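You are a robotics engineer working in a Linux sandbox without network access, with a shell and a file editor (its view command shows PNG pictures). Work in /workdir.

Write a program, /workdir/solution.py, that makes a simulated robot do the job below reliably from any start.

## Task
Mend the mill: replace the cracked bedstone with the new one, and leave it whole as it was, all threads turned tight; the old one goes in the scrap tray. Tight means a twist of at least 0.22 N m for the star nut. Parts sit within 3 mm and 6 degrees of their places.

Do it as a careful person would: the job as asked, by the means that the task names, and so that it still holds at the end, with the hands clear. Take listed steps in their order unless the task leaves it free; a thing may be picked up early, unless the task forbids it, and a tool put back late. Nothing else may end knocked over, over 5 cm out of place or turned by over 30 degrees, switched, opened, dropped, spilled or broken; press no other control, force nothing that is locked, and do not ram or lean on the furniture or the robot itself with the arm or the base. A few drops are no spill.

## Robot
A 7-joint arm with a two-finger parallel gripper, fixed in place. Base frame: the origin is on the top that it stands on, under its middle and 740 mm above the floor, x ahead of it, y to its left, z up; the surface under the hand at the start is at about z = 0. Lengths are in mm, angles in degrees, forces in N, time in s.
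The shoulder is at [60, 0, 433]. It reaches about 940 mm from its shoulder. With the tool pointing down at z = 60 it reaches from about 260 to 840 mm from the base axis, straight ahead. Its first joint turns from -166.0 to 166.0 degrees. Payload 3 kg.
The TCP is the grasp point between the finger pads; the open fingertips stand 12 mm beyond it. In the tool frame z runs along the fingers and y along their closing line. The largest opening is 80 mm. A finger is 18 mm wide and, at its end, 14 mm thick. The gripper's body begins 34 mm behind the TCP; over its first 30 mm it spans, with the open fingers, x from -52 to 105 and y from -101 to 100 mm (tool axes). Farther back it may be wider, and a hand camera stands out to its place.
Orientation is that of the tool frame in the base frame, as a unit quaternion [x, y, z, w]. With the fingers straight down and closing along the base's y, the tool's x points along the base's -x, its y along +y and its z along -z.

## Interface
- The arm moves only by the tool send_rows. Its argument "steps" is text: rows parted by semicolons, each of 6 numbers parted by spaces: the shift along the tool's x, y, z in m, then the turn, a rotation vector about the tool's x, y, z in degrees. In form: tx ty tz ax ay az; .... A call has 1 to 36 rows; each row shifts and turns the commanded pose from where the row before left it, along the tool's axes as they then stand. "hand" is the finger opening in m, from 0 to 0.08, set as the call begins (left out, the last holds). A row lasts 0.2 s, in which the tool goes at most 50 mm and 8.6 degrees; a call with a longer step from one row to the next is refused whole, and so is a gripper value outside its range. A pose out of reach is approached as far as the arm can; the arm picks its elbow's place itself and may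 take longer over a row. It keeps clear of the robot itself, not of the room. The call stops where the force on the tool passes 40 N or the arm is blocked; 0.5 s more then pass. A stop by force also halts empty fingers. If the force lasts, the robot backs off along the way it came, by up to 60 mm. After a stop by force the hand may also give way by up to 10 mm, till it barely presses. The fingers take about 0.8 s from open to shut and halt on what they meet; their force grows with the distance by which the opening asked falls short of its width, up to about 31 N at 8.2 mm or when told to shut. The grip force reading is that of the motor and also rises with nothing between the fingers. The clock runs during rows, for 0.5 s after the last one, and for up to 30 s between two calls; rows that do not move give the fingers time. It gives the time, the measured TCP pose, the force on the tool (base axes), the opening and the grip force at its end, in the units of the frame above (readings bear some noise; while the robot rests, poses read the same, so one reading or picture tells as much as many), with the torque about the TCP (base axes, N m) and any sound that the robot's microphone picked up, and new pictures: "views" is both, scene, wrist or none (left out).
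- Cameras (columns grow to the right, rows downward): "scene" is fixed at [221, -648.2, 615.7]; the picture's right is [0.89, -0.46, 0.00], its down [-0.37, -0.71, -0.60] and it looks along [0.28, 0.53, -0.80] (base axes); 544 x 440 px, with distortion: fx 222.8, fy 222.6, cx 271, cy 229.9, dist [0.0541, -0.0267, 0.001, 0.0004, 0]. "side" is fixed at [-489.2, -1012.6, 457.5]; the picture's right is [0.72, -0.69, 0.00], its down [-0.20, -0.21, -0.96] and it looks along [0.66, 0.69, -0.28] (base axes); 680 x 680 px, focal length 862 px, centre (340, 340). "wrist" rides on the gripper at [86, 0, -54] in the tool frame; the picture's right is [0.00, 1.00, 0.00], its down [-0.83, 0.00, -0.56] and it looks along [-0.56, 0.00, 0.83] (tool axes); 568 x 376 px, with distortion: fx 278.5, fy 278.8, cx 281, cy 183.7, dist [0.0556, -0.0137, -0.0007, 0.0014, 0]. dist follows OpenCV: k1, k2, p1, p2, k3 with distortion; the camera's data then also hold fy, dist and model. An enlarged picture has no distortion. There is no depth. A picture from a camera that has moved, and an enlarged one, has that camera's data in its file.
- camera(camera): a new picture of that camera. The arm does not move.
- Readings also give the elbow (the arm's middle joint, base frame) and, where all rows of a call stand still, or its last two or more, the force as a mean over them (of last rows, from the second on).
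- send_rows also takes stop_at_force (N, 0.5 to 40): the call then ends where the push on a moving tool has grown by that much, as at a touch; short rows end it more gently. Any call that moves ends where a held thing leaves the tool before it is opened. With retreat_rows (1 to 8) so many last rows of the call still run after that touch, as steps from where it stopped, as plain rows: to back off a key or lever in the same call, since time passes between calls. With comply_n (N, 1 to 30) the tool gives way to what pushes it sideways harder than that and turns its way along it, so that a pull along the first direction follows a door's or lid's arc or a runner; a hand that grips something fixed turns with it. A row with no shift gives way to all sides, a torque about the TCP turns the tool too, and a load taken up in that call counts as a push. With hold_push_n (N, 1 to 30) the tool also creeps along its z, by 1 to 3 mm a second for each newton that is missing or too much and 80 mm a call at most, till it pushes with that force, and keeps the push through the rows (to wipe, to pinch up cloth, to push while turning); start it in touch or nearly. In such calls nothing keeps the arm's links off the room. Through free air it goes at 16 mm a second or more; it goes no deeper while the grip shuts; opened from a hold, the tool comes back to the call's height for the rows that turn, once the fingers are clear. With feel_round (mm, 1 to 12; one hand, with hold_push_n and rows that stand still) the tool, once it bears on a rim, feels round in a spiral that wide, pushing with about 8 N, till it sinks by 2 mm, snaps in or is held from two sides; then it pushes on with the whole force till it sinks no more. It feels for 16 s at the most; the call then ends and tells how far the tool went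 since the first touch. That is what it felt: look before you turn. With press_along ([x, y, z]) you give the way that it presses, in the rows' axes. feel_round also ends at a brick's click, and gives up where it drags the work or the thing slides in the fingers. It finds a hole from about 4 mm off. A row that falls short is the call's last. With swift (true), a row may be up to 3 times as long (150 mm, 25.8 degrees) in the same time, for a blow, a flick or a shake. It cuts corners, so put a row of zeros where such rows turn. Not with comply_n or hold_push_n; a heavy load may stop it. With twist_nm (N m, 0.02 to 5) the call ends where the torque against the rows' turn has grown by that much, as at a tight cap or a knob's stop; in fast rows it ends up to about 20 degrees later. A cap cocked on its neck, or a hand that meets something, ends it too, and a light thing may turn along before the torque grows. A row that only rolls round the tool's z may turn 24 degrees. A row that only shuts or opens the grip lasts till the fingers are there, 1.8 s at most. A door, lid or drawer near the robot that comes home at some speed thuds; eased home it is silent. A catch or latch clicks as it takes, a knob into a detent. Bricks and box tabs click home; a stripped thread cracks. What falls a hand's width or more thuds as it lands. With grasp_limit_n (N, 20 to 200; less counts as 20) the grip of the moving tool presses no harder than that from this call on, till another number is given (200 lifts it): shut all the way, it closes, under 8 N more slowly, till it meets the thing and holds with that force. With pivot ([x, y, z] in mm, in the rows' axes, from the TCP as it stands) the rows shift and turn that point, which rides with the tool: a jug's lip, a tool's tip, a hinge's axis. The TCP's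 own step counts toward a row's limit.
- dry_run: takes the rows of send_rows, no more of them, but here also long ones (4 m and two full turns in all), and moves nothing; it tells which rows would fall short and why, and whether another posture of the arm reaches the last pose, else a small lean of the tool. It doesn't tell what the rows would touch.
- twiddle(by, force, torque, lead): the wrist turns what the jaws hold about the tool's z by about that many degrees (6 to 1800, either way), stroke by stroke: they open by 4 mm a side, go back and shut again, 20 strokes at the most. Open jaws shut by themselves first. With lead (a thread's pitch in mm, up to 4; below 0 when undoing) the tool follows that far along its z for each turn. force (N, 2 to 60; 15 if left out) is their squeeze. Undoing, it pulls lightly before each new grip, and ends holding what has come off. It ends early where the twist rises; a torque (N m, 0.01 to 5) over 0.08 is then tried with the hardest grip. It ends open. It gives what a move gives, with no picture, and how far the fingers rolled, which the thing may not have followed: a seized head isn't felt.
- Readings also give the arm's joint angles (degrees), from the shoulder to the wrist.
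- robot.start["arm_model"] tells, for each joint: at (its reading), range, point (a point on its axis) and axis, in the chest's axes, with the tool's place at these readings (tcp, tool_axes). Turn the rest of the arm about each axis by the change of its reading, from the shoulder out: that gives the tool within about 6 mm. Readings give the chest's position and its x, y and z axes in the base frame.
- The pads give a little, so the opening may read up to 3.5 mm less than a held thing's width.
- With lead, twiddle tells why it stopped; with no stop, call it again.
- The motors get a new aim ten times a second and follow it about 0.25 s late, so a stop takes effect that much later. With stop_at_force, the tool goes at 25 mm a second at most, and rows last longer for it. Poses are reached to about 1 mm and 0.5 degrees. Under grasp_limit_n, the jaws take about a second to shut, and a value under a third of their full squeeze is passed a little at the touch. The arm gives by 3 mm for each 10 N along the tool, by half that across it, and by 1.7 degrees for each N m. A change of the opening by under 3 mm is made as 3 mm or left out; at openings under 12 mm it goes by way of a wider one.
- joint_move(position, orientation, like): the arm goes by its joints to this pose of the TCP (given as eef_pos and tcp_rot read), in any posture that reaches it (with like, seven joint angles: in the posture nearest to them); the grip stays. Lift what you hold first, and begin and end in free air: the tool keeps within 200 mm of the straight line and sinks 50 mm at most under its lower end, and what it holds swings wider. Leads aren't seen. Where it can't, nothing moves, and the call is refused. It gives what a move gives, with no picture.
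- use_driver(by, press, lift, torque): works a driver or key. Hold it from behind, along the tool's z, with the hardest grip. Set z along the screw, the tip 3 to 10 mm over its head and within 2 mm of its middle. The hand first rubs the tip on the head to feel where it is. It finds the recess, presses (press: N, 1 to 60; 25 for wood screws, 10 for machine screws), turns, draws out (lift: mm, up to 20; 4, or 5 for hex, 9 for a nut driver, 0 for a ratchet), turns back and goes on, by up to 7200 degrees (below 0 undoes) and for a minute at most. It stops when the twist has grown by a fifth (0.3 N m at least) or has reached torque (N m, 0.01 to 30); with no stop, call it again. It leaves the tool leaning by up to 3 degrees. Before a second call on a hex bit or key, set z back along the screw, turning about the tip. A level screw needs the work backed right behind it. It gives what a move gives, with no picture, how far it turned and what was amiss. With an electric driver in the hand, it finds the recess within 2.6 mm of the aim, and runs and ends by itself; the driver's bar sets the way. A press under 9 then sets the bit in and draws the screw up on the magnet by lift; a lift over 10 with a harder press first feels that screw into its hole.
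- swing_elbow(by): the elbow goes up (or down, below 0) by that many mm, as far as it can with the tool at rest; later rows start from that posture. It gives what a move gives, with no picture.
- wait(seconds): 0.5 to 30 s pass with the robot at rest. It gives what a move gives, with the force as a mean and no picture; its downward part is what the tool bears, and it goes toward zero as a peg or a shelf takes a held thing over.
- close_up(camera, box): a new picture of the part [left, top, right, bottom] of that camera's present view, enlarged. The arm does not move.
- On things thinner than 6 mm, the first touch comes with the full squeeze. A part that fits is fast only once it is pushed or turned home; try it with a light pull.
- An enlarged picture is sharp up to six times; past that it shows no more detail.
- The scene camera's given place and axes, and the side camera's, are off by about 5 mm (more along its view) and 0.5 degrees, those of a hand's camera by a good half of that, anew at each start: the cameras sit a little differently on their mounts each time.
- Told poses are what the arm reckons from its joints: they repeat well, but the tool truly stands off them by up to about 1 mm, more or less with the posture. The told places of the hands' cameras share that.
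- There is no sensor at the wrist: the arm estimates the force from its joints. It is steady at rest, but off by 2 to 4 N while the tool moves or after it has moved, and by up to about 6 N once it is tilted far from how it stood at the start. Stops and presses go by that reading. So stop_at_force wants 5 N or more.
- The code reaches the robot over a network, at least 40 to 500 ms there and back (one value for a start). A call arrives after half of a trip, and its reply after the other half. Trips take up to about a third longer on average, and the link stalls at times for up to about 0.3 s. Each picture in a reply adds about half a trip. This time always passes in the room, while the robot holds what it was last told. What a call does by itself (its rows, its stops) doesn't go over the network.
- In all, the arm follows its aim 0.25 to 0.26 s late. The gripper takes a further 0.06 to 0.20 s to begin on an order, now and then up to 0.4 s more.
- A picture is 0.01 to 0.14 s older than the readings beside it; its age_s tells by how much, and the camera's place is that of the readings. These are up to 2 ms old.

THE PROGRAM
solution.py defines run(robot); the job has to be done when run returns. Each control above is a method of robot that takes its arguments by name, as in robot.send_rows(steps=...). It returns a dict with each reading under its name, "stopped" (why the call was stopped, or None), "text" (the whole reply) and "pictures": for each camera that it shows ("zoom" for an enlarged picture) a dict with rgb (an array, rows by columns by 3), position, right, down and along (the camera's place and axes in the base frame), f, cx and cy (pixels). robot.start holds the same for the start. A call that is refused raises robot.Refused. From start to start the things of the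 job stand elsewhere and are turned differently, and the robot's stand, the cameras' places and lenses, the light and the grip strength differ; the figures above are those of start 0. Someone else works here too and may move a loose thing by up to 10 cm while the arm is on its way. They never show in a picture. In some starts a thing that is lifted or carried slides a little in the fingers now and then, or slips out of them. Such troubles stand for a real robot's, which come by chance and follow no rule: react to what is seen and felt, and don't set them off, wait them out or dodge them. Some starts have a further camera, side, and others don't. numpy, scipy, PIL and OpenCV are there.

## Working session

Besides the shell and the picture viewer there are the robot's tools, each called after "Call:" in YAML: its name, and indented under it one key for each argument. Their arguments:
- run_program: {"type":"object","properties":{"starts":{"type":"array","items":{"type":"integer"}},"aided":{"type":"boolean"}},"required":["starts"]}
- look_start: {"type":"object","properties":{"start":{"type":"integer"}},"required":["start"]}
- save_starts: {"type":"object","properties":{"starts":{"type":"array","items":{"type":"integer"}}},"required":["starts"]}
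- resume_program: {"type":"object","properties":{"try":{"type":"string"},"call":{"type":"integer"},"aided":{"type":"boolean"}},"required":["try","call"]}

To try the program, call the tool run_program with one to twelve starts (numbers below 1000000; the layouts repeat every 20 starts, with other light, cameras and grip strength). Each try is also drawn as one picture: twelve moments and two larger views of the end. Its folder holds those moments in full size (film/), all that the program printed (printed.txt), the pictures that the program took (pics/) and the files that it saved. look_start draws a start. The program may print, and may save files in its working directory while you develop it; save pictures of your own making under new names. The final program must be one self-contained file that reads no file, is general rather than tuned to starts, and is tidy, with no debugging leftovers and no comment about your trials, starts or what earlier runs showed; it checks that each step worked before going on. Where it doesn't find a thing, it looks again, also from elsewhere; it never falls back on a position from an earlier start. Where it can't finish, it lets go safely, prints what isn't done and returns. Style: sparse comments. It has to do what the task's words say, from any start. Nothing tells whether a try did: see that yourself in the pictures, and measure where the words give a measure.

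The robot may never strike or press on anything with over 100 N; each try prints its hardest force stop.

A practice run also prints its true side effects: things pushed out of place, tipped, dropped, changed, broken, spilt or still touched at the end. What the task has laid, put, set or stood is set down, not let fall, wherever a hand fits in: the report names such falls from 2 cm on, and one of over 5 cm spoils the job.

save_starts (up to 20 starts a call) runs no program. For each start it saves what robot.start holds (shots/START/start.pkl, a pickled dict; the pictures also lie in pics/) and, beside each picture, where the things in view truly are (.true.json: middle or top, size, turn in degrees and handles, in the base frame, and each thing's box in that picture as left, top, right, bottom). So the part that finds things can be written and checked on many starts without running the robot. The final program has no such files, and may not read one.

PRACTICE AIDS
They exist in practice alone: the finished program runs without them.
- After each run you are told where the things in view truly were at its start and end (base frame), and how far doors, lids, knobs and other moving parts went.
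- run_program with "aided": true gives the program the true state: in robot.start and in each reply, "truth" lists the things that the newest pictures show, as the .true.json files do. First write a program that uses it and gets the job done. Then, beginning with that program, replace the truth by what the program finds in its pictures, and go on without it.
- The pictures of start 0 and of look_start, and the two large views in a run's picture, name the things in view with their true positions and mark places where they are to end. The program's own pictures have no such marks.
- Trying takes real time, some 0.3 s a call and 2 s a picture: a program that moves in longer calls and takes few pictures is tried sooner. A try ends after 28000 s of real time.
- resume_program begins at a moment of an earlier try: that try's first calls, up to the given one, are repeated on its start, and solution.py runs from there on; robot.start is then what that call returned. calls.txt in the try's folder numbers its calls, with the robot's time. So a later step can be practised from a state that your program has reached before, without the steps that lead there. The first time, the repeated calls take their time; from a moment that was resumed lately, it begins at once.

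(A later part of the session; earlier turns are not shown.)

```bash
cd /workdir && cat src/b_shapes.py src/c_view.py
```

```text
ANGLES = np.linspace(-np.pi, np.pi, 361)


def boxy(half_x, half_y):
    return ((np.cos(ANGLES) / half_x) ** 40 + (np.sin(ANGLES) / half_y) ** 40) ** (-1 / 40)


def lobed(core, reach, lobe):
    off = np.radians(wrap(np.degrees(ANGLES), 60))
    across = lobe ** 2 - (reach * np.sin(off)) ** 2
    return np.maximum(core, np.where(across > 0, reach * np.cos(off) + np.sqrt(np.abs(across)), 0))


def resample(line, spacing, groove=False):
    """Evenly spaced points on a polyline, the direction at each, and whether it is a dark line or an edge."""
    line = np.asarray(line, float)
    run = np.r_[0, np.cumsum(np.linalg.norm(np.diff(line, axis=0), axis=1))]
    count = max(int(run[-1] / spacing), 1)
    at = (np.arange(count) + 0.5) * run[-1] / count
    a, b = (np.stack([np.interp(at + s, run, c) for c in line.T], 1) for s in (-0.1, 0.1))
    return (a + b) / 2, (b - a) / np.linalg.norm(b - a, axis=1, keepdims=True), np.full(count, groove)


def loop(radius, z, x=0.0):
    return np.stack([x + radius * np.cos(ANGLES), radius * np.sin(ANGLES), np.full_like(ANGLES, z)], 1)


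class Solid:
    """An outline (radius by angle) swept along z and scaled by a profile of (scale, z)."""

    def __init__(self, profile, outline=1.0, x=0.0, rims=None):
        self.scales, self.heights = np.array(profile, float).T
        self.outline = outline * np.ones_like(ANGLES)
        self.x = x
        self.loops = [loop(s * self.outline, z, x) for s, z in profile]
        self.rims = self.loops if rims is None else [self.loops[k] for k in rims]

    def flanks(self, eye):
        lines = []
        for low, high in zip(self.loops, self.loops[1:]):
            facing = (np.cross(np.diff(low, axis=0), (high - low)[1:]) * (eye - low[1:])).sum(1) > 0
            if high[0, 2] - low[0, 2] > 3:
                lines += [(low[k], high[k]) for k in np.flatnonzero(facing != np.roll(facing, 1))]
        return lines

    def contains(self, points):
        x, y, z = points[..., 0] - self.x, points[..., 1], points[..., 2]
        limit = np.interp(z, self.heights, self.scales) * np.interp(np.arctan2(y, x), ANGLES, self.outline)
        return (np.hypot(x, y) < limit - 0.4) & (z > self.heights[0] + 0.3) & (z < self.heights[-1] - 0.3)


class Shape:
    """Solids and lines marked on them; the origin lies `origin` above their z = 0."""

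    def __init__(self, solids, marks=(), origin=0.0, spacing=1.5, blockers=(), grooves=()):
        self.solids, self.blockers = solids, [*solids, *blockers]
        self.origin, self.spacing = origin * UP, spacing
        self.size = np.ptp(np.concatenate([line for s in solids for line in s.loops])[:, :2], axis=0).max()
        self.fixed = [resample(line, spacing) for line in [rim for s in solids for rim in s.rims] + list(marks)]
        self.fine = [resample(line, spacing, True) for line in grooves]

    def edges(self, eye):
        eye = eye + self.origin
        lines = self.fixed + [resample(line, self.spacing) for s in self.solids for line in s.flanks(eye)]
        lines += self.fine if np.linalg.norm(eye) < 260 else []
        points, tangents, grooves = (np.concatenate(column) for column in zip(*lines))
        rays = (eye - points) / np.linalg.norm(eye - points, axis=1, keepdims=True)
        probes = points[:, None] + rays[:, None] * np.geomspace(1.5, 150, 30)[:, None]
        seen = ~np.any([s.contains(probes).any(1) for s in self.blockers], 0)
        return points[seen] - self.origin, tangents[seen], grooves[seen]


def bedstone_marks():
    corners = [(6.3, 6.3, 18), (-6.3, 6.3, 18), (-6.3, -6.3, 18), (6.3, -6.3, 18)]
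    grooves = [((*(11 * heading(a - 5.5)), 18), (*(27 * heading(a - 27.4)), 18)) for a in np.arange(16) * 22.5]
    return list(zip(corners, np.roll(corners, 1, 0))), grooves


HOPPER_PROFILE = [(40, 0), (40, 43.5), (27, 55.5), (27, 83.7)]
SQUARE_HOLE, GROOVES = bedstone_marks()
SHAPES = dict(
    nut=Shape([Solid([(1, 5.7), (1, 18.3), (0.92, 19.6)], lobed(16.2, 14.5, 5.1))], [loop(5.2, 19.6)] * 3, 13, 1.0),
    collar=Shape([Solid([(15, 0), (15, 7.6)])], [loop(6.2, 7.6)], 13, 1.0),
    crank=Shape([Solid([(11.9, 5.8), (11.9, 61.5)]), Solid([(1, 53.5), (1, 60)], boxy(38, 5.5), 47, rims=[1]),
                 Solid([(6, 59), (11, 74), (11, 86), (7, 93.5)], x=74, rims=[])], [loop(5.3, 61.5)], 63),
    hopper=Shape([Solid(HOPPER_PROFILE)], [loop(21.9, 83.7)], 86, 2.5),
    runner=Shape([Solid([(28.2, 0), (28.2, 17.3)])], [[(x, -27, 17.3), (x, 27, 17.3)] for x in (-5.5, 5.5)] + [loop(5.3, 11.5)] * 3, 20),
    stone=Shape([Solid([(28.2, 0), (28.2, 17.3)])], SQUARE_HOLE * 3, 20, grooves=GROOVES),
    old=Shape([Solid([(28, 0), (28, 18)])], SQUARE_HOLE, 20),
    tray=Shape([Solid([(0.98, 1), (1, 25.5)], boxy(60, 60))], [], 0, 4),
    mill=Shape([Solid([(1, 1), (1, 48)], boxy(59.5, 59.5)), Solid([(r, z + 50) for r, z in HOPPER_PROFILE])],
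               [loop(21.9, 133.7)], 0, 3,
               [Solid([(11.5, 90), (11.5, 146), (19, 147), (19, 174)]), Solid([(1, 132), (1, 146)], boxy(38, 7), 47),
                Solid([(12, 143), (12, 179)], x=74)]))


CAMERA_ON_TOOL = [86.2, 0.0, -54.1]


# A part's pose is [x, y, z, yaw, tilt, twist]: turns about z, the new y and its own axis.
def turned(pose):
    return tipped(pose[3], pose[4]) * spin(pose[5])


def placed(pose, points):
    return turned(pose).apply(points) + pose[:3]


class View:
    """A picture of the wrist camera. `mount` holds the camera's shift and turn from its told place."""

    def __init__(self, picture, arm_position, arm_rotation, gap, mount):
        self.told = arm_position + arm_rotation.apply(CAMERA_ON_TOOL)
        self.told_axes = np.array([picture[k] for k in ('right', 'down', 'along')], float)
        self.focal = np.array([picture['f'], picture.get('fy', picture['f'])])
        self.middle = np.array([picture['cx'], picture['cy']])
        self.distortion = picture.get('dist', [0.0] * 5)
        self.mount = mount
        rgb = np.asarray(picture['rgb'], np.float32)
        self.clear = np.zeros(rgb.shape[:2], np.float32)
        self.clear[3:-3, 3:-3] = 1
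        for side in (-1, 1):
            for block in (((0, 13), (15, 13), (0, -9), (15, -9)), ((7, -9), (16, -9), (19, -25), (32, -25))):
                corners = [(x, side * (gap / 2 + out), z) for x in (-10, 10) for out, z in block]
                pixels = self.project(arm_rotation.apply(corners) + arm_position)
                cv2.fillConvexPoly(self.clear, cv2.convexHull(pixels.astype(np.int32)), 0)
        self.smooth = cv2.GaussianBlur(rgb, (0, 0), 0.7)
        self.log = np.log(cv2.GaussianBlur(rgb, (0, 0), 1.2) + 8)
        dx, dy = (cv2.Sobel(self.log, -1, *order, scale=1 / 8) for order in ((1, 0), (0, 1)))
        tensor = np.stack([dx * dx - dy * dy, 2 * dx * dy, dx * dx + dy * dy], -1).sum(2)
        self.floor = max(6 * float(np.median(tensor[..., 2])), 4e-4)
        tensor = cv2.GaussianBlur(tensor, (0, 0), 0.8)
        self.grain = tensor[..., :2] / (tensor[..., 2:] + self.floor) * self.clear[..., None]
        warmth = self.log[..., 0] - self.log[..., 2]
        self.foreign = np.clip((warmth - np.percentile(warmth[self.clear > 0], 20) - 0.1) / 0.15, 0, 1).astype(np.float32)

    def camera(self, mount=None):
        mount = self.mount if mount is None else mount
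        return self.told + mount[:3] @ self.told_axes, Rotation.from_rotvec(mount[3:], degrees=True).as_matrix() @ self.told_axes

    def project(self, points, mount=None):
        eye, axes = self.camera(mount)
        local = (points - eye) @ axes.T
        x, y = np.moveaxis(np.clip(local[..., :2] / np.maximum(local[..., 2:], 1), -1.4, 1.4), -1, 0)
        k1, k2, p1, p2, k3 = self.distortion
        r = x * x + y * y
        radial = 1 + r * (k1 + r * (k2 + r * k3))
        bent = [x * radial + 2 * p1 * x * y + p2 * (r + 2 * x * x), y * radial + p1 * (r + 2 * y * y) + 2 * p2 * x * y]
        return np.stack(bent, -1) * self.focal + self.middle

    def sample(self, image, pixels):
        flat = pixels.reshape(-1, 2).astype(np.float32)
        padded = np.resize(flat, (len(flat) // 1024 + 1, 1024, 2))
        values = cv2.remap(image, padded, None, cv2.INTER_LINEAR)
        return values.reshape(-1, *image.shape[2:])[:len(flat)].reshape(*pixels.shape[:-1], *image.shape[2:])

    def outline(self, shape, pose, mount=None):
        """The shape's edges that face the camera: local points, their pixels and unit normals."""
        points, tangents, grooves = shape.edges(turned(pose).inv().apply(self.camera(mount)[0] - pose[:3]))
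        pixels = self.project(placed(pose, points), mount)
        along = self.project(placed(pose, points + 0.2 * tangents), mount) - pixels
        along /= np.linalg.norm(along, axis=1, keepdims=True) + 1e-9
        return points, pixels, along[:, ::-1] * [1, -1], grooves

    def support(self, shape, pose, shifts=np.zeros((1, 3))):
        """How well the picture's edges follow the shape's, for each shift of the pose (1 at best)."""
        points, _, normals, _ = self.outline(shape, pose)
        pixels = self.project(placed(pose, points) + shifts[:, None])
        double = np.stack([normals[:, 0] ** 2 - normals[:, 1] ** 2, 2 * normals[:, 0] * normals[:, 1]], 1)
        shown = np.maximum(self.sample(self.clear, pixels).sum(1), 0.55 * len(points))
        return (self.sample(self.grain, pixels) * double).sum((1, 2)) / shown

    def contrast(self, shape, pose, shifts):
        """A coarse match, for each shift: how much of the shape's outline has the table outside it and not inside."""
        points, pixels, normals, _ = self.outline(shape, pose)
        normals *= np.sign(((pixels - pixels.mean(0)) * normals).sum(1, keepdims=True))
        some = slice(None, None, len(points) // 80 + 1)
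        pixels = self.project(placed(pose, points[some]) + shifts[:, None])
        inner, outer = (self.sample(self.foreign, pixels + side * normals[some]) for side in (-4, 4))
        return (inner * (1.3 - outer) * self.sample(self.clear, pixels)).mean(1)

    def nearest_edges(self, pixels, normals, grooves, reach):
        steps = np.arange(-reach - 1, reach + 1.01, 0.5)
        line = pixels[:, None] + steps[:, None] * normals[:, None]
        colours = self.sample(self.smooth, line)
        change = np.linalg.norm(colours[:, 2:] - colours[:, :-2], axis=2)
        grey = colours[:, 1:-1].sum(2)
        change = np.where(grooves[:, None], grey.max(1, keepdims=True) - grey, change)
        inner, offsets = change[:, 1:-1], steps[2:-2]
        peaks = (inner >= change[:, :-2]) & (inner > change[:, 2:])
        best = np.argmax(peaks * np.sqrt(inner) * np.exp(-(offsets / reach) ** 2), 1)
        rows = np.arange(len(pixels))
        before, peak, after = (change[rows, best + k] for k in range(3))
        offset = offsets[best] + np.clip(0.25 * (after - before) / (2 * peak - before - after + 1e-6), -0.25, 0.25)
        hits = pixels + offset[:, None] * normals
        double = np.stack([normals[:, 0] ** 2 - normals[:, 1] ** 2, 2 * normals[:, 0] * normals[:, 1]], 1)
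        return hits, peaks[rows, best] * np.clip((self.sample(self.grain, hits) * double).sum(1), 0, 1)


def refine(views, shape, pose, spread, mount_spread=np.zeros(6), reaches=(4, 3, 2)):
    """Least-squares fit of a pose, and of the camera's mount if it is given a spread."""
    first, spread = np.r_[pose, views[0].mount], np.r_[spread, mount_spread]
    free = np.flatnonzero(spread)

    def unpack(q):
        values = first.copy()
        values[free] += q * spread[free]
        return values[:6], values[6:]

    def misfit(q):
        pose, mount = unpack(q)
        gaps = np.concatenate([((view.project(placed(pose, points), mount) - hits) * normals).sum(1)
                               for view, points, normals, hits, _ in matches])
        weights = np.concatenate([match[4] for match in matches])
        return np.r_[weights * np.sign(gaps) * np.sqrt(np.log1p((gaps / 0.6) ** 2)), q]

    q = np.zeros(len(free))
    for reach in reaches:
        matches = []
        for view in views:
            points, pixels, normals, grooves = view.outline(shape, *unpack(q))
            matches.append((view, points, normals, *view.nearest_edges(pixels, normals, grooves, reach)))
        q = least_squares(misfit, q, max_nfev=15).x
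    return unpack(q)


def fit(view, shape, pose, shifts, turns, spread):
    """Try all shifts and turns of a pose, then refine the best. Gives the pose and its support."""
    trials = []
    for turn in turns:
        trial = pose + np.r_[0, 0, 0, turn]
        scores = view.support(shape, trial, shifts)
        trials.append((scores.max(), trial + np.r_[shifts[scores.argmax()], 0, 0, 0]))
    pose = refine([view], shape, max(trials, key=lambda t: t[0])[1], spread)[0]
    return pose, view.support(shape, pose)[0]


def search(view, shape, pose, reach, symmetry, taken=()):
    """The best fit of a shape that rests on the table within reach of a pose, away from the taken discs."""
    step = max(np.linalg.norm(view.told - pose[:3]) / 60, 3)
    shifts = lattice(span(reach, step), span(reach, step), [0])
    places = pose[:3] + shifts
    likely = view.sample(view.clear, view.project(places * [1, 1, 0.5])) > 0
    for x, y, radius, _ in taken:
        likely &= np.hypot(places[:, 0] - x, places[:, 1] - y) > radius
    shifts = shifts[likely]
    if not len(shifts):
        return pose, 0.0
    yaws = np.arange(0, symmetry or 1, 10.0)
    scores = np.array([view.contrast(shape, pose + [0, 0, 0, yaw, 0, 0], shifts) for yaw in yaws])
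    fits = []
    for _ in range(5):
        turn, best = np.unravel_index(scores.argmax(), scores.shape)
        scores[:, np.linalg.norm(shifts - shifts[best], axis=1) < shape.size / 2] = -1
        near = span(1.4 * step, step / 3)
        turns = lattice(span(min(symmetry / 2, 45), 4) if symmetry else [0], [0], [0])
        fits.append(fit(view, shape, pose + [*shifts[best], yaws[turn], 0, 0], lattice(near, near, [0]), turns,
                        [3, 3, 0, 3 * bool(symmetry), 0, 0]))
    return max(fits, key=lambda found: found[1])
```

```bash
cd /workdir && sed -n 1,420p src/d_job.py
```

```text
@dataclass(frozen=True, eq=False)
class Thing:
    """`seat` and `rest` are the heights of its grip point, the origin of its shape, on the mill and on the table."""
    name: str
    shape: Shape
    symmetry: float   # the least turn that looks the same; 0 if it is round
    discs: tuple      # what it takes up on the table: (offset along its yaw, radius, height)
    seat: float = 0.0
    rest: float = 0.0
    width: float = 0.0
    lean: float = 0.0
    rest_tilt: float = 0.0

    @property
    def depth(self):
        return self.shape.origin[2]

    @property
    def opening(self):
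        return min(self.width + 24, 80)


NUT = Thing('star nut', SHAPES['nut'], 60, ((0, 20, 20),), 176.5, 13, 35.7)
COLLAR = Thing('collar', SHAPES['collar'], 0, ((0, 15, 8),), 160, 13, 29.3)
CRANK = Thing('crank', SHAPES['crank'], 360, ((-25, 18, 30), (0, 20, 65), (35, 16, 50), (75, 18, 40)), 148, 54.3, 22.4, rest_tilt=35)
HOPPER = Thing('hopper', SHAPES['hopper'], 0, ((0, 40, 84),), 136, 86, 53.6)
# The spindle is too long for an upright hand to reach the stones.
RUNNER = Thing('runner stone', SHAPES['runner'], 180, ((0, 28, 18),), 92.5, 20, 55.5, lean=45)
OLD_STONE = Thing('cracked bedstone', SHAPES['old'], 90, ((0, 28, 18),), 74.5, 20, 55.5, lean=45)
NEW_STONE = replace(OLD_STONE, name='new bedstone', shape=SHAPES['stone'])
TRAY = Thing('scrap tray', SHAPES['tray'], 90, ((0, 82, 27),))
STACK = (NUT, COLLAR, CRANK, HOPPER, RUNNER)

ROBOT = [(0, 0, 230, 110), (*FIRST_AXIS, 130, 500)]
SPINDLE_TOP = 168.0
NUT_HOME = 167.5
PITCH = 1.5
STROKE = 240
TIGHT = 0.35
TRAY_FLOOR = 4.0
HOVER = 225.0
OVERVIEW = 420.0
SURE = 0.5


@dataclass
class Hold:
    part: Thing
    offset: np.ndarray   # the part's origin in the tool frame
    lean: float          # the hand's lean with the part upright
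    twist: float         # the part's yaw less the hand's

    def hand(self, origin, yaw, tilt=0.0):
        lean = self.lean + tilt
        return np.array([*(origin[:3] - attitude(yaw, lean).apply(self.offset)), yaw, lean])

    def pose(self, arm):
        return np.array([*(arm.position + arm.rotation.apply(self.offset)), arm.aim[3], arm.aim[4] - self.lean, self.twist])


def hand_points(opening):
    points = [(x, s * (opening / 2 + out), z) for x in (-9, 9) for s in (-1, 1) for out, z in ((0, 12), (14, 12), (28, -20))]
    points += [(s * x, y, z) for s in (-1, 1) for x, z in ((20, -34), (26, -70), (30, -100)) for y in np.linspace(-101, 101, 9)]
    points += [(x, y, z) for y in (-16, 16) for x, z in ((-52, -42), (-52, -80), (75, -61), (97, -47), (110, -67))]
    points += [(*(r * heading(a)), z) for r, z in ((50, -130), (70, -175), (110, -230)) for a in range(0, 360, 30)]
    return np.array(points, float)


def room(pose, opening, discs):
    """The least distance of the hand from upright discs (x, y, radius, height)."""
    points = attitude(*pose[3:]).apply(hand_points(opening)) + pose[:3]
    discs = discs[np.argsort(np.linalg.norm(discs[:, :2] - pose[:2], axis=1) - discs[:, 2])[:250]]
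    beside = np.linalg.norm(points[:, None, :2] - discs[:, :2], axis=2) - discs[:, 2]
    return np.maximum(beside, points[:, 2:] - discs[:, 3]).min()


def footprint(thing, place):
    return [(*(place[:2] + along * heading(place[3])), r, h) for along, r, h in thing.discs]


class Job:
    def __init__(self, robot):
        self.robot = robot
        self.arm = Arm(robot)
        self.mount = np.zeros(6)
        self.mill = None
        self.clutter = []
        self.places = {}
        self.hold = None
        self.first_sight = None
        self.nut_home = None

    # The room. The mill's frame has x along the crank and y toward the leaflet behind the mill.
    def at(self, x, y, z):
        return placed(self.mill, [x, y, z])

    def mounted(self, place):
        return np.linalg.norm(place[:2] - self.mill[:2]) < 6

    def obstacles(self, but=(), mill=True):
        discs = ROBOT + self.clutter
        if mill:
            discs += [(*self.mill[:2], 42, 180)] + [(*self.at(x, y, 0)[:2], 45, 50) for x in (-30, 30) for y in (-30, 30)]
        for thing, place in self.places.items():
            if thing not in but and not self.mounted(place):
                discs += footprint(thing, place)
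        return np.array(discs, float)

    def map_clutter(self, overviews):
        """Takes all else that is not seen to be bare table for an obstacle, the taller the farther it reaches."""
        xs, ys = np.arange(-400, 521, 20), np.arange(-460, 401, 20)
        points = placed(self.mill, lattice(xs, ys, [0]))
        free = np.any([view.sample(view.clear * (1 - view.foreign), view.project(points)) > 0.5 for view in overviews], 0)
        for x, y, r, _ in self.obstacles()[len(ROBOT):]:
            free |= np.hypot(points[:, 0] - x, points[:, 1] - y) < r + 25
        depth = 20 * cv2.distanceTransform(np.uint8(~free).reshape(len(xs), -1), cv2.DIST_L2, 5).ravel()
        self.clutter = [(x, y, 14, min(2.5 * d + 20, 280)) for (x, y, _), d in zip(points, depth) if d > 0]

    # Moving.
    def route(self, pose):
        arm = self.arm
        z = max(HOVER, SPINDLE_TOP + 27 + self.hold.part.depth) if self.hold else HOVER
        first, last = (within_reach(at_height(p, max(z, p[2]))) for p in (arm.aim, np.asarray(pose, float)))
        middle = (first + last) / 2
        middle[:2] = FIRST_AXIS + (radius(first) + radius(last)) / 2 * heading((azimuth(first) + azimuth(last)) / 2)
        return [at_height(arm.aim, max(arm.aim[2], z - 100)), first, middle, last]

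    def travel(self, pose, **options):
        self.go(*self.route(pose), **options)
        if np.abs(self.arm.aim - pose).max() > 0.01:
            self.go(pose, **options)

    def go(self, *poses, **options):
        arrived = self.arm.go(*poses, **options)
        self.check_grip()
        if not arrived:
            raise Trouble('something is in the way of the arm')

    def check_grip(self):
        if self.hold and self.arm.gap < self.hold.part.width - 6:
            raise Slipped(f'the {self.hold.part.name} slips out of the fingers')

    def reachable(self, poses):
        for pose in poses:
            if self.arm.reaches(*self.route(pose), raised(pose, 90), pose):
                return pose
        raise Trouble('no safe pose is within reach')

    # Seeing.
    def look(self):
        arm = self.arm
        arm.move(views='wrist')
        self.check_grip()
        return View(arm.reply['pictures']['wrist'], arm.position, arm.rotation, arm.gap, self.mount)

    def look_down_on(self, place, height, turn=0.0):
        """A view from above a place; None if that is out of reach."""
        pose = within_reach(np.array([*place[:2], height, easy_yaw(place, azimuth(place) + turn), 20]))
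        if not self.arm.reaches(*self.route(pose), pose):
            return None
        self.travel(pose)
        return self.look()

    def sweep(self):
        yield self.look()
        start = azimuth(self.arm.position)
        self.go(at_height(self.arm.aim, max(self.arm.aim[2], OVERVIEW)), hand=0.08)
        for lean in (10, -10):
            for angle in sorted(range(-90, 91, 30), key=lambda angle: abs(angle - start)):
                pose = np.array([*(FIRST_AXIS + 305 * heading(angle)), OVERVIEW + 30, angle, lean])
                if self.arm.reaches(*self.route(pose)):
                    self.travel(pose)
                    yield self.look()

    def find_mill(self):
        shape = SHAPES['mill']
        for view in self.sweep():
            ahead = np.array([*(view.told[:2] + 230 * heading(self.arm.aim[3])), 0, 0, 0, 0])
            pose, support = search(view, shape, ahead, 450, 90)
            if support < SURE:
                continue
            self.go(at_height(self.arm.aim, max(self.arm.aim[2], OVERVIEW)), hand=0.08)
            view = self.look_down_on(pose, OVERVIEW)
            if view is None:
                continue
            self.mill, support = fit(view, shape, pose, lattice(span(12, 2), span(12, 2), [0]), [[0, 0, 0]], [3, 3, 0, 2, 0, 0])
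            crank, _ = fit(view, CRANK.shape, raised(self.mill, CRANK.seat), lattice(span(4, 1), span(4, 1), [0]),
                           lattice(range(0, 360, 90), [0], [0]), [1, 1, 0, 2, 0, 0])
            if support > SURE:
                self.mill[3] += 90 * round((crank[3] - self.mill[3]) / 90)
                return view
        raise Trouble('the mill is nowhere to be seen')

    def survey(self):
        overviews = [self.find_mill()]
        for x, y in ((200, -60), (150, -220), (-50, -220)):
            view = self.look_down_on(self.at(x, y, 0), OVERVIEW)
            overviews += [view] if view else []
        views = overviews[:1] * 2 + overviews[-1:]
        for turn in (-90, 0, 90):
            self.travel([*self.at(0, 0, 250), easy_yaw(self.mill, self.mill[3] + 30, 90) + turn, 0])
            views.append(self.look())
        self.mill, self.mount[:] = refine(views, SHAPES['mill'], self.mill, [4, 4, 0, 2, 0, 0], [2, 2, 2, 0.25, 0.25, 0.25], (7, 5, 3, 2, 2))
        if min(view.support(SHAPES['mill'], self.mill)[0] for view in views[-3:]) < SURE:
            raise Trouble('the views of the mill do not agree')
        for part in (*STACK, OLD_STONE):
            self.places[part] = raised(self.mill, NUT_HOME if part is NUT else part.seat)
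        for thing in (TRAY, NEW_STONE):
            self.places[thing] = np.array([*self.at(130, -60, thing.rest), 0, 0, 0])
            place, support = max((self.search(thing, view, 360) for view in overviews), key=lambda found: found[1])
            if support > SURE:
                self.places[thing] = place
            else:
                self.find(thing)
        self.map_clutter(overviews)
        return True

    def search(self, thing, view, reach):
        guess = np.array([*self.places[thing][:2], thing.rest, self.places[thing][3], thing.rest_tilt, 0])
        taken = self.obstacles(but=(thing, TRAY) if thing is OLD_STONE else (thing,))
        found, support = search(view, thing.shape, guess, reach, thing.symmetry, taken)
        found[3] = guess[3] + wrap(found[3] - guess[3], thing.symmetry or 360)
        return found, support

    def find(self, thing):
        """Looks for a thing on the table, first where it was and then all round the mill."""
        near = [(self.places[thing], 260, turn, 140) for turn in (0, 90)]
        far = [(self.at(x, y, 0), 340, 45, 400) for x, y in ((150, -150), (-100, -150), (250, 30), (-100, 30), (0, -330), (300, -250))]
        for place, height, turn, reach in near + far:
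            view = self.look_down_on(place, height, turn)
            if view:
                found, support = self.search(thing, view, reach)
                if support > SURE:
                    self.places[thing] = found
                    return
        raise Trouble(f'the {thing.name} is nowhere to be seen')

    def confirm(self, thing, view):
        """Whether a thing is about where it was; if so, its place is brought up to date."""
        place = self.places[thing]
        turns = lattice(span(min(thing.symmetry / 2, 16), 4), [0], [0])
        found, support = fit(view, thing.shape, place, lattice(span(9, 1.5), span(9, 1.5), [0]), turns,
                             [3, 3, 0, 3 * bool(thing.symmetry), 0, 0])
        if support > SURE:
            self.places[thing] = found
        return support > SURE

    def see_on_spindle(self, part):
        """The part's pose on the spindle, seen from above; None if it is not there."""
        lowest = NUT_HOME if part is NUT else part.seat
        heights = np.arange(-3, SPINDLE_TOP + part.depth - lowest, 1.5)
        yaws = span(part.symmetry / 2, 3)
        guess = np.array([*self.at(0, 0, lowest), self.places[part][3], 0, 0])
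        for turn in (0, -40):
            yaw = easy_yaw(self.mill, self.mill[3] - (90 if part.lean else 0) + turn)
            self.travel([*self.at(0, 0, HOVER), yaw, part.lean])
            found, support = fit(self.look(), part.shape, guess, lattice([0], [0], heights), lattice(yaws, [0], [0]),
                                 [0.7, 0.7, 3, 3 * bool(part.symmetry), 0, 0])
            if support > 0.42 and found[2] > lowest - 7:
                return np.array([*self.mill[:2], *found[2:]])
        return None

    def locate(self, part):
        if self.mounted(self.places[part]):
            found = self.see_on_spindle(part)
            if found is not None:
                seated = abs(found[2] - part.seat) < (4 if part is NUT else 8)
                self.places[part] = at_height(found, part.seat) if seated else found
                return
        self.find(part)

    def see_in_hand(self):
        """How the held part lies in the fingers, as [x, z, lean, twist]; None if the picture does not tell."""
        arm, hold = self.arm, self.hold
        part, view = hold.part, self.look()
        shifts = arm.rotation.apply(lattice(span(9, 1.5), [0], np.arange(-6, 16, 1.5)))
        turns = lattice([0], [0] if part.lean else span(12, 4), span(12, 4) if part.symmetry > 60 else [0])
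        pose, support = fit(view, part.shape, hold.pose(arm), shifts, turns, [2, 2, 2, 0, 3, 3 * bool(part.symmetry)])
        x, _, z = arm.rotation.inv().apply(pose[:3] - arm.position)
        return np.array([x, z, arm.aim[4] - pose[4], pose[5]]) if support > 0.45 else None

    def update_hold(self):
        """Takes over any slide since the grasp; comparing two sights cancels the camera's errors."""
        sight = self.see_in_hand()
        if sight is not None:
            hold, seen = self.first_sight
            x, z, lean, twist = sight - seen
            slid = np.hypot(x, z) > 1.5 or abs(lean) > (4 if hold.part.lean else 1.5)
            self.hold = Hold(hold.part, hold.offset + np.array([x, 0, z]) * slid, hold.lean + lean * slid,
                             sight[3] if hold.part.symmetry > 60 else hold.twist)

    # Handling.
    def best_grip(self, part):
        place = self.places[part]
        mounted = self.mounted(place)
        discs = self.obstacles(but=(part,), mill=not mounted)
        usual = self.mill[3] - (90 if part.lean else 0)
        yaws = place[3] + np.arange(0, 360, part.symmetry) if part in (NUT, CRANK) else usual + np.arange(0, 360, 15)
        options = []
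        for lean in {part.lean} if mounted else {part.lean, 0}:
            for yaw in yaws:
                pose = np.array([*place[:3], easy_yaw(place, yaw), lean + place[4]])
                on_mill = wrap(yaw + self.mill[3] - place[3] - usual, part.symmetry if 0 < part.symmetry < 180 else 360)
                space = room(pose, part.opening, discs)
                cost = abs(on_mill) / 15 + abs(wrap(yaw - usual)) / 45 - min(space, 12)
                options.append((min(space, 3), lean, -cost, pose))
        options.sort(key=lambda option: option[:3], reverse=True)
        return self.reachable(option[3] for option in options if option[0] > -6)

    def approach(self, part):
        """Brings the open fingers round a part. False if it is not where it was."""
        arm, before = self.arm, self.places[part]
        pose = self.best_grip(part)
        if self.mounted(before):
            self.travel(at_height(pose, HOVER), hand=part.opening / 1000)
            self.go(raised(pose, 30), within=1.5)
        else:
            self.travel(raised(pose, 90), hand=part.opening / 1000, within=1.5)
            if not arm.move(raised(pose, 35), stop_at_force=8) or not self.confirm(part, self.look()):
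                return False
            moved = self.places[part] - before
            pose += [*moved[:3], moved[3] if part in (NUT, CRANK) else 0, 0]
            self.go(raised(pose, 30))
        return arm.lower(pose) < 3.5

    def grasp(self, part):
        arm, place = self.arm, self.places[part]
        offset = arm.rotation.inv().apply(place[:3] - arm.position) * [1, 0, 1]
        self.hold = Hold(part, offset, arm.aim[4] - place[4], 0.0 if part is NUT else place[3] - arm.aim[3])
        arm.jaws(0)
        self.check_grip()
        sight, expected = self.see_in_hand(), np.array([*offset[::2], self.hold.lean, self.hold.twist])
        trusted = sight is not None and np.abs(sight - expected)[:2].max() < 4
        self.first_sight = self.hold, sight if trusted else expected

    def lift_off(self):
        arm = self.arm
        clear = SPINDLE_TOP + 22 + self.hold.part.depth if self.mounted(arm.position) else arm.aim[2] + 60
        if arm.aim[2] < clear - 12:
            arm.move(raised(arm.aim, 12), stop_at_force=20)
            self.check_grip()
            self.go(at_height(arm.aim, clear), step=15)

    def pick(self, part):
        self.arm.lift_elbow()
        if self.mounted(self.places[part]):
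            self.locate(part)
        for _ in range(4):
            if self.approach(part):
                self.grasp(part)
                self.lift_off()
                return
            self.go(raised(self.arm.aim, 60))
            self.locate(part)
        raise Trouble(f'the fingers do not get round the {part.name}')

    def release(self):
        part, pose = self.hold.part, self.hold.pose(self.arm)
        self.places[part] = np.array([*pose[:3], pose[3] + pose[5], 0, 0])
        self.hold = None
        self.arm.jaws(part.opening)
        return part

    def set_down(self, pose, floor=0.0):
        """Lowers the held part till it touches and lets go. False, still holding it, if it meets something too early."""
        arm = self.arm
        self.travel(raised(pose, 90))
        planned = self.hold.pose(arm)
        self.update_hold()
        pose = self.hold.hand(planned - [0, 0, 90, 0, 0, 0], pose[3], planned[4])
        self.go(raised(pose, 85))
        left = arm.lower(pose, beyond=12, force=6)
        self.check_grip()
        if left > 8:
            self.go(raised(pose, 90))
            return False
        part = self.release()
        self.places[part][[2, 4]] = part.rest + floor, part.rest_tilt
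        self.go(raised(arm.aim, 40), step=20)
        self.go(raised(arm.aim, 60))
        if not self.confirm(part, self.look()):
            self.find(part)
        return True

    def parking_spots(self):
        """Hand poses that set the held part on free table, the roomy ones near the mill first."""
        hold, part = self.hold, self.hold.part
        spared = [(*self.places[thing][:2], r, 20) for thing, r in ((TRAY, 110), (NEW_STONE, 85)) if thing is not part]
        discs = np.r_[self.obstacles(but=(part,)), spared]
        spots = lattice(range(-160, 391, 30), range(-340, 51, 30), (-135, -90, -45, 0, 45, 180))
        spots = spots[np.argsort(np.hypot(spots[:, 0], spots[:, 1]) / 60 + np.abs(spots[:, 2] + 45) / 90)]
        for needed in (20, 6):
            for origin, turn in zip(placed(self.mill, spots * [1, 1, 0]) + part.rest * UP, spots[:, 2]):
                yaw = easy_yaw(origin, self.mill[3] + turn)
                own = np.array(footprint(part, np.r_[origin, yaw + hold.twist]))
                space = (np.linalg.norm(own[:, None, :2] - discs[:, :2], axis=2) - own[:, 2:3] - discs[:, 2]).min()
                if 340 < radius(origin) < 700 and space > needed + 10:
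                    poses = hold.hand(origin, yaw, part.rest_tilt), np.array([*origin, yaw, part.lean + part.rest_tilt])
                    if all(room(pose, part.opening, discs) > needed for pose in poses):
                        yield poses[0]

    def park(self):
        blocked = []
        for _ in range(3):
            pose = self.reachable(p for p in self.parking_spots() if all(np.linalg.norm(p[:2] - b) > 90 for b in blocked))
            if self.set_down(pose):
                return
            blocked.append(pose[:2])
        raise Trouble(f'there is no room for the {self.hold.part.name}')

    def in_tray(self):
        tray = self.places[TRAY]
        return np.abs(turned(tray).inv().apply(self.places[OLD_STONE][:3] - tray[:3])[:2]).max() < 34

    def put_in_tray(self):
        tray, discs = self.places[TRAY], self.obstacles(but=(TRAY,))
        # Tilting the stone keeps the leaning hand above the tray's walls.
        tilt = -12 if self.hold.lean > 30 else 0
```

```bash
cd /workdir && sed -n 420,600p src/d_job.py; cat src/z_log.py; cat my/build.sh my/tr.sh
```

```text
        tilt = -12 if self.hold.lean > 30 else 0
        origin = raised(tray, OLD_STONE.rest + TRAY_FLOOR - tilt / 2)
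        poses = [self.hold.hand(origin, easy_yaw(tray, tray[3] + turn), tilt) for turn in range(0, 360, 15)]
        poses.sort(key=lambda pose: abs(wrap(pose[3] - tray[3] - 45, 90)) / 5 - min(room(pose, 80, discs), 25))
        if not self.set_down(self.reachable(poses), TRAY_FLOOR):
            self.park()
        if not self.confirm(TRAY, self.look()):
            self.find(TRAY)

    def thread_on(self, pose):
        """Slides the held part down the spindle, feeling for the way where it sticks. True once it is seated."""
        arm, part = self.arm, self.hold.part
        for attempt in range(5):
            left = arm.lower(np.array([*arm.aim[:2], pose[2], *arm.aim[3:]]), beyond=10, force=10)
            self.check_grip()
            if left < 2.8:
                return True
            if attempt % 2 and left < 14 and part.symmetry > 60:
                arm.press(*(arm.aim + [0, 0, 0, turn, 0] for turn in (5, -5, 0)))
            elif attempt < 4:
                arm.press(feel_round=4)
            self.check_grip()
        return False

    def put_on(self):
        part, yaw = self.hold.part, self.mill[3]
        usual = self.mill[3] - (90 if part.lean else 0)
        seat, rise = self.at(0, 0, part.seat), SPINDLE_TOP + part.depth - part.seat
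        turns = np.arange(0, 360, part.symmetry or 45)
        turns = sorted(turns, key=lambda turn: abs(wrap(yaw + turn - self.hold.twist - usual)) + 60 * (turn != 0 and not 0 < part.symmetry < 180))
        poses = [self.hold.hand(seat, easy_yaw(seat, yaw + turn - self.hold.twist)) for turn in turns]
        discs = self.obstacles(but=(part,), mill=False)
        pose = self.reachable(sorted(poses, key=lambda pose: room(pose, part.opening, discs) < 0))
        yaw = pose[3] + self.hold.twist
        self.travel(raised(pose, rise + 25))
        for _ in range(3):
            self.update_hold()
            pose = self.hold.hand(seat, yaw - self.hold.twist)
            self.go(raised(pose, rise + 8), within=1.2)
            if self.thread_on(pose):
                self.release()
                self.places[part][:3] = seat
                return
            self.lift_off()
        raise Trouble(f'the {part.name} does not go onto the spindle')

    def after_slip(self):
        part, pose = self.hold.part, self.hold.pose(self.arm)
        self.release()
        self.places[part][2] = part.seat if self.mounted(pose) else part.rest
        self.go(at_height(self.arm.aim, max(self.arm.aim[2], HOVER if self.mounted(pose) else 130)), step=20)
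        self.locate(part)

    def persist(self, step, *arguments):
        """Repeats a step, recovering from slips, until it tells that it has worked."""
        for _ in range(6):
            try:
                if step(*arguments):
                    return
            except Slipped:
                self.after_slip()
        raise Trouble('a step fails again and again')

    # The nut is turned in strokes: open, roll back, shut, roll.
    def stroke(self, yaw, height, way, **options):
        arm = self.arm
        arm.jaws(50)
        self.go([*self.at(0, 0, height), arm.aim[3], 0], [*self.at(0, 0, height), yaw, 0])
        arm.jaws(0)
        if abs(arm.gap - NUT.width) > 6:
            raise Trouble('the fingers miss the star nut')
        return arm.move([*self.at(0, 0, height + way * PITCH * STROKE / 360), yaw + way * STROKE, 0], **options)

    def unscrew(self):
        arm, nut = self.arm, self.see_on_spindle(NUT)
        if nut is None:
            raise Trouble('the star nut is not on the spindle')
        self.nut_home = nut[2]
        yaw = easy_yaw(self.mill, nut[3], 60) - STROKE / 2
        self.travel([*self.at(0, 0, 200), yaw, 0], hand=0.06, within=1.2)
        if arm.lower([*self.at(0, 0, NUT_HOME), yaw, 0]) > 3.5:
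            raise Trouble('the fingers do not get round the star nut')
        for count in range(18):
            height = min(NUT_HOME + count * PITCH * STROKE / 360, NUT.seat)
            self.stroke(yaw, height, 1)
            if height >= NUT.seat:
                self.places[NUT] = np.array([*arm.position, arm.aim[3], 0, 0])
                self.grasp(NUT)
                free = arm.move(raised(arm.aim, 10), step=2.5, stop_at_force=8)
                self.check_grip()
                if free:
                    self.lift_off()
                    return
                self.hold = None
        raise Trouble('the star nut does not come off')

    def screw_on(self):
        arm = self.arm
        yaw = easy_yaw(self.mill, arm.aim[3], 60) + STROKE / 2
        for count in range(7):
            if not self.stroke(yaw, NUT.seat - count * PITCH * STROKE / 360, -1, twist_nm=0.6):
                break
        for _ in range(4):
            tight = 'torque asked for' in arm.twiddle(by=720, force=20, lead=PITCH, torque=TIGHT)
            if tight:
                break
        arm.jaws(50)
        self.go([*arm.aim[:3], easy_yaw(self.mill, self.mill[3]), 0])
        nut = self.see_on_spindle(NUT)
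        if not tight or nut is None or abs(nut[2] - self.nut_home) > 1.5:
            raise Trouble('the star nut does not go home')
        return True

    # The steps of the job; each tells whether it has worked.
    def take_off(self, part):
        if self.mounted(self.places[part]):
            if part is NUT and self.places[NUT][2] < NUT.seat - 4:
                self.unscrew()
            else:
                self.pick(part)
            self.park()
        return not self.mounted(self.places[part])

    def scrap(self):
        if not self.in_tray():
            self.pick(OLD_STONE)
            self.put_in_tray()
        return self.in_tray()

    def refit(self, part):
        self.pick(part)
        if self.hold.lean < part.lean - 20:
            self.park()
            return False
        self.put_on()
        self.go(at_height(self.arm.aim, HOVER), step=25)
        self.locate(part)
        place = self.places[part]
        askew = wrap(place[3] - self.mill[3], part.symmetry) if part.symmetry > 60 else 0
        return self.mounted(place) and place[2] == part.seat and abs(askew) < 3.5

    def steps(self):
        return [('looking the mill over', self.survey),
                *((f'taking off the {part.name}', self.take_off, part) for part in STACK),
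                ('scrapping the cracked bedstone', self.scrap),
                *((f'fitting the {part.name}', self.refit, part) for part in (NEW_STONE, *STACK[::-1])),
                ('tightening the star nut', self.screw_on)]

    def let_go(self):
        arm = self.arm
        with suppress(Trouble, self.robot.Refused):
            if self.hold:
                self.lift_off()
                self.park()
        with suppress(Trouble, self.robot.Refused):
            if self.hold and arm.gap > 10:
                arm.lower(at_height(arm.aim, 13))
            self.hold = None
            arm.jaws(arm.gap + 20)
            arm.move(at_height(arm.aim, max(arm.aim[2], HOVER + 50)), stop_at_force=20)


def run(robot):
    job = Job(robot)
    steps = job.steps()
    for index, (_, *step) in enumerate(steps):
        try:
            job.persist(*step)
        except (Trouble, robot.Refused) as trouble:
            job.let_go()
            print(f'Stopped: {trouble}. Not done: {", ".join(name for name, *_ in steps[index:])}.')
            return
    job.arm.move(raised(job.arm.aim, 80))
    print('The mill is mended.')


import pickle, builtins, traceback, sys
TRACE = open('trace.txt', 'w', buffering=1)
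ITEMS = []; DEPTH = [0]; TRUTH = {}
def say(*a): builtins.print('  ' * DEPTH[0] + ' '.join(map(str, a)), file=TRACE)
def short(v):
    if isinstance(v, Thing): return v.name
    if isinstance(v, Hold): return f'Hold({short(v.offset)},{v.lean:.1f},{v.twist:.1f})'
    if isinstance(v, Shape): return [k for k, s in SHAPES.items() if s is v][0]
    if isinstance(v, np.ndarray): return str(np.round(v, 1).tolist()).replace(' ', '') if v.size < 8 else '..'
    if isinstance(v, (tuple, list)): return '(' + ','.join(short(x) for x in v[:7]) + ')'
    if isinstance(v, (float, np.floating)): return f'{v:.2f}'
    return str(v)[:30] if isinstance(v, (str, int, bool, np.bool_, type(None))) else '.'
def traced(cls, name):
    f = getattr(cls, name)
    def g(self, *a, **k):
        say('>', name, *map(short, a)); DEPTH[0] += 1
        try: r = f(self, *a, **k)
        except Exception as e: DEPTH[0] -= 1; say('<!', name, repr(e)); raise
        DEPTH[0] -= 1
        extra = short(self.hold) if name in ('grasp', 'update_hold') else short(self.places.get(a[0])) if name in ('confirm', 'find', 'locate') else short(self.mill) + short(self.mount) if name in ('survey', 'find_mill') else ''
        say('<', name, short(r), extra)
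        return r
    setattr(cls, name, g)
for n in 'find_mill survey find confirm see_on_spindle locate see_in_hand update_hold best_grip approach grasp lift_off pick set_down park scrap put_in_tray thread_on put_on after_slip unscrew screw_on take_off refit let_go'.split():
    traced(Job, n)
_move, _twiddle, _look, _fit, _search, _elbow, _run = Arm.move, Arm.twiddle, Job.look, fit, search, Arm.lift_elbow, run
def note(arm, what):
    r = arm.reply; snd = [l for l in r['text'].split('\n') if 'heard' in l]
    say(f"{r['clock']:.0f}s {what}", short(arm.aim), 'e', short(arm.position - arm.aim[:3]), 'F', short(np.array(r['wrist_force'])), 'Tz', r['wrist_torque'][2], 'gap', r['finger_gap'], 'j3', r['joint angles'][2], (r['stopped'] or '')[:60], *snd)
def move(self, *p, **k):
    r = _move(self, *p, **k); note(self, ','.join(k) or 'move'); return r
def twiddle(self, **k):
    r = _twiddle(self, **k); note(self, 'twiddle ' + str(self.reply.get('fingers rolled'))); return r
def look(self):
    try: return _look(self)
    finally:
        r = self.arm.reply
        if 'wrist' in r.get('pictures', {}):
            p = dict(r['pictures']['wrist']); p['rgb'] = cv2.imencode('.png', np.asarray(p['rgb']))[1]
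            TRUTH.clear(); TRUTH.update({t['name']: t for t in r.get('truth') or []})
            ITEMS.append(dict(tag=sys._getframe(1).f_code.co_name, cam='wrist', pic=p, eef=r['eef_pos'], rot=r['tcp_rot'], gap=r['finger_gap'], clock=r['clock'], truth=r.get('truth'), mount=self.mount.copy(), fits=[]))
            say('PIC', len(ITEMS) - 1)
TN = dict(nut=('star nut', 3), collar=('brass collar', 9), crank=('mill crank', 0), hopper=('mill hopper', 44), runner=('runner stone', 11), stone=('new bedstone', 11), old=('cracked bedstone', 11), tray=('scrap tray', 0), mill=('mill hopper', 0))
def tell(what, shape, r):
    k = short(shape); t = TRUTH.get(TN[k][0]); err = ''
    if t:
        c = placed(r[0], [37, 0, -16] if k == 'crank' else [0, 0, -TN[k][1]])
        err = f"ERR {short(c - np.array(t.get('centre') or t['top']))} yaw {wrap(r[0][3] + r[0][5] - t['yaw'], 60 if k == 'nut' else 90):.1f} true tilt {t.get('tilt')}"
    say(what, k, short(r[0]), f'support {r[1]:.2f}', err)
    ITEMS and ITEMS[-1]['fits'].append((k, r[0].copy(), r[1]))
QUIET = [0]
def fit(view, shape, *a):
    r = _fit(view, shape, *a)
    QUIET[0] or tell('FIT', shape, r); return r
def search(view, shape, *a):
    QUIET[0] = 1; r = _search(view, shape, *a); QUIET[0] = 0
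    tell('SEARCH', shape, r); return r
Arm.move, Arm.twiddle, Job.look = move, twiddle, look
def run(robot):
    try: _run(robot)
    except Exception: traceback.print_exc(file=TRACE); raise
    finally: pickle.dump(ITEMS, open('log.pkl', 'wb'))
#!/bin/sh
cd /workdir
if [ "$1" = dev ]; then cat src/a_arm.py src/b_shapes.py src/c_view.py src/d_job.py src/z_log.py > solution.py
else cat src/a_arm.py src/b_shapes.py src/c_view.py src/d_job.py > solution.py; fi
python -m py_compile solution.py && wc -l solution.py; python -m pyflakes solution.py 2>/dev/null | head
#!/bin/sh
# compact view of a trace
grep -v "s move \|s hand \|s views\|PIC\|^ *> \|< lift_off\|< best_grip\|< see_in_hand\|< approach True\|< pick None\|< park None\|< confirm True\|< see_on_spindle \[\|< set_down True\|< locate\|< grasp\|< take_off True\|< refit True\|< put_on None\|< thread_on True" "$1" | sed 's/^ *//; s/stopped in row [0-9]*: the force on the tool changed by as m.*/TOUCH/; s/ Tz .* gap/ gap/; s/ j3 [-0-9.]*//' | grep -v "stop_at_force.* gap [0-9.]* *$" | cut -c1-170
```

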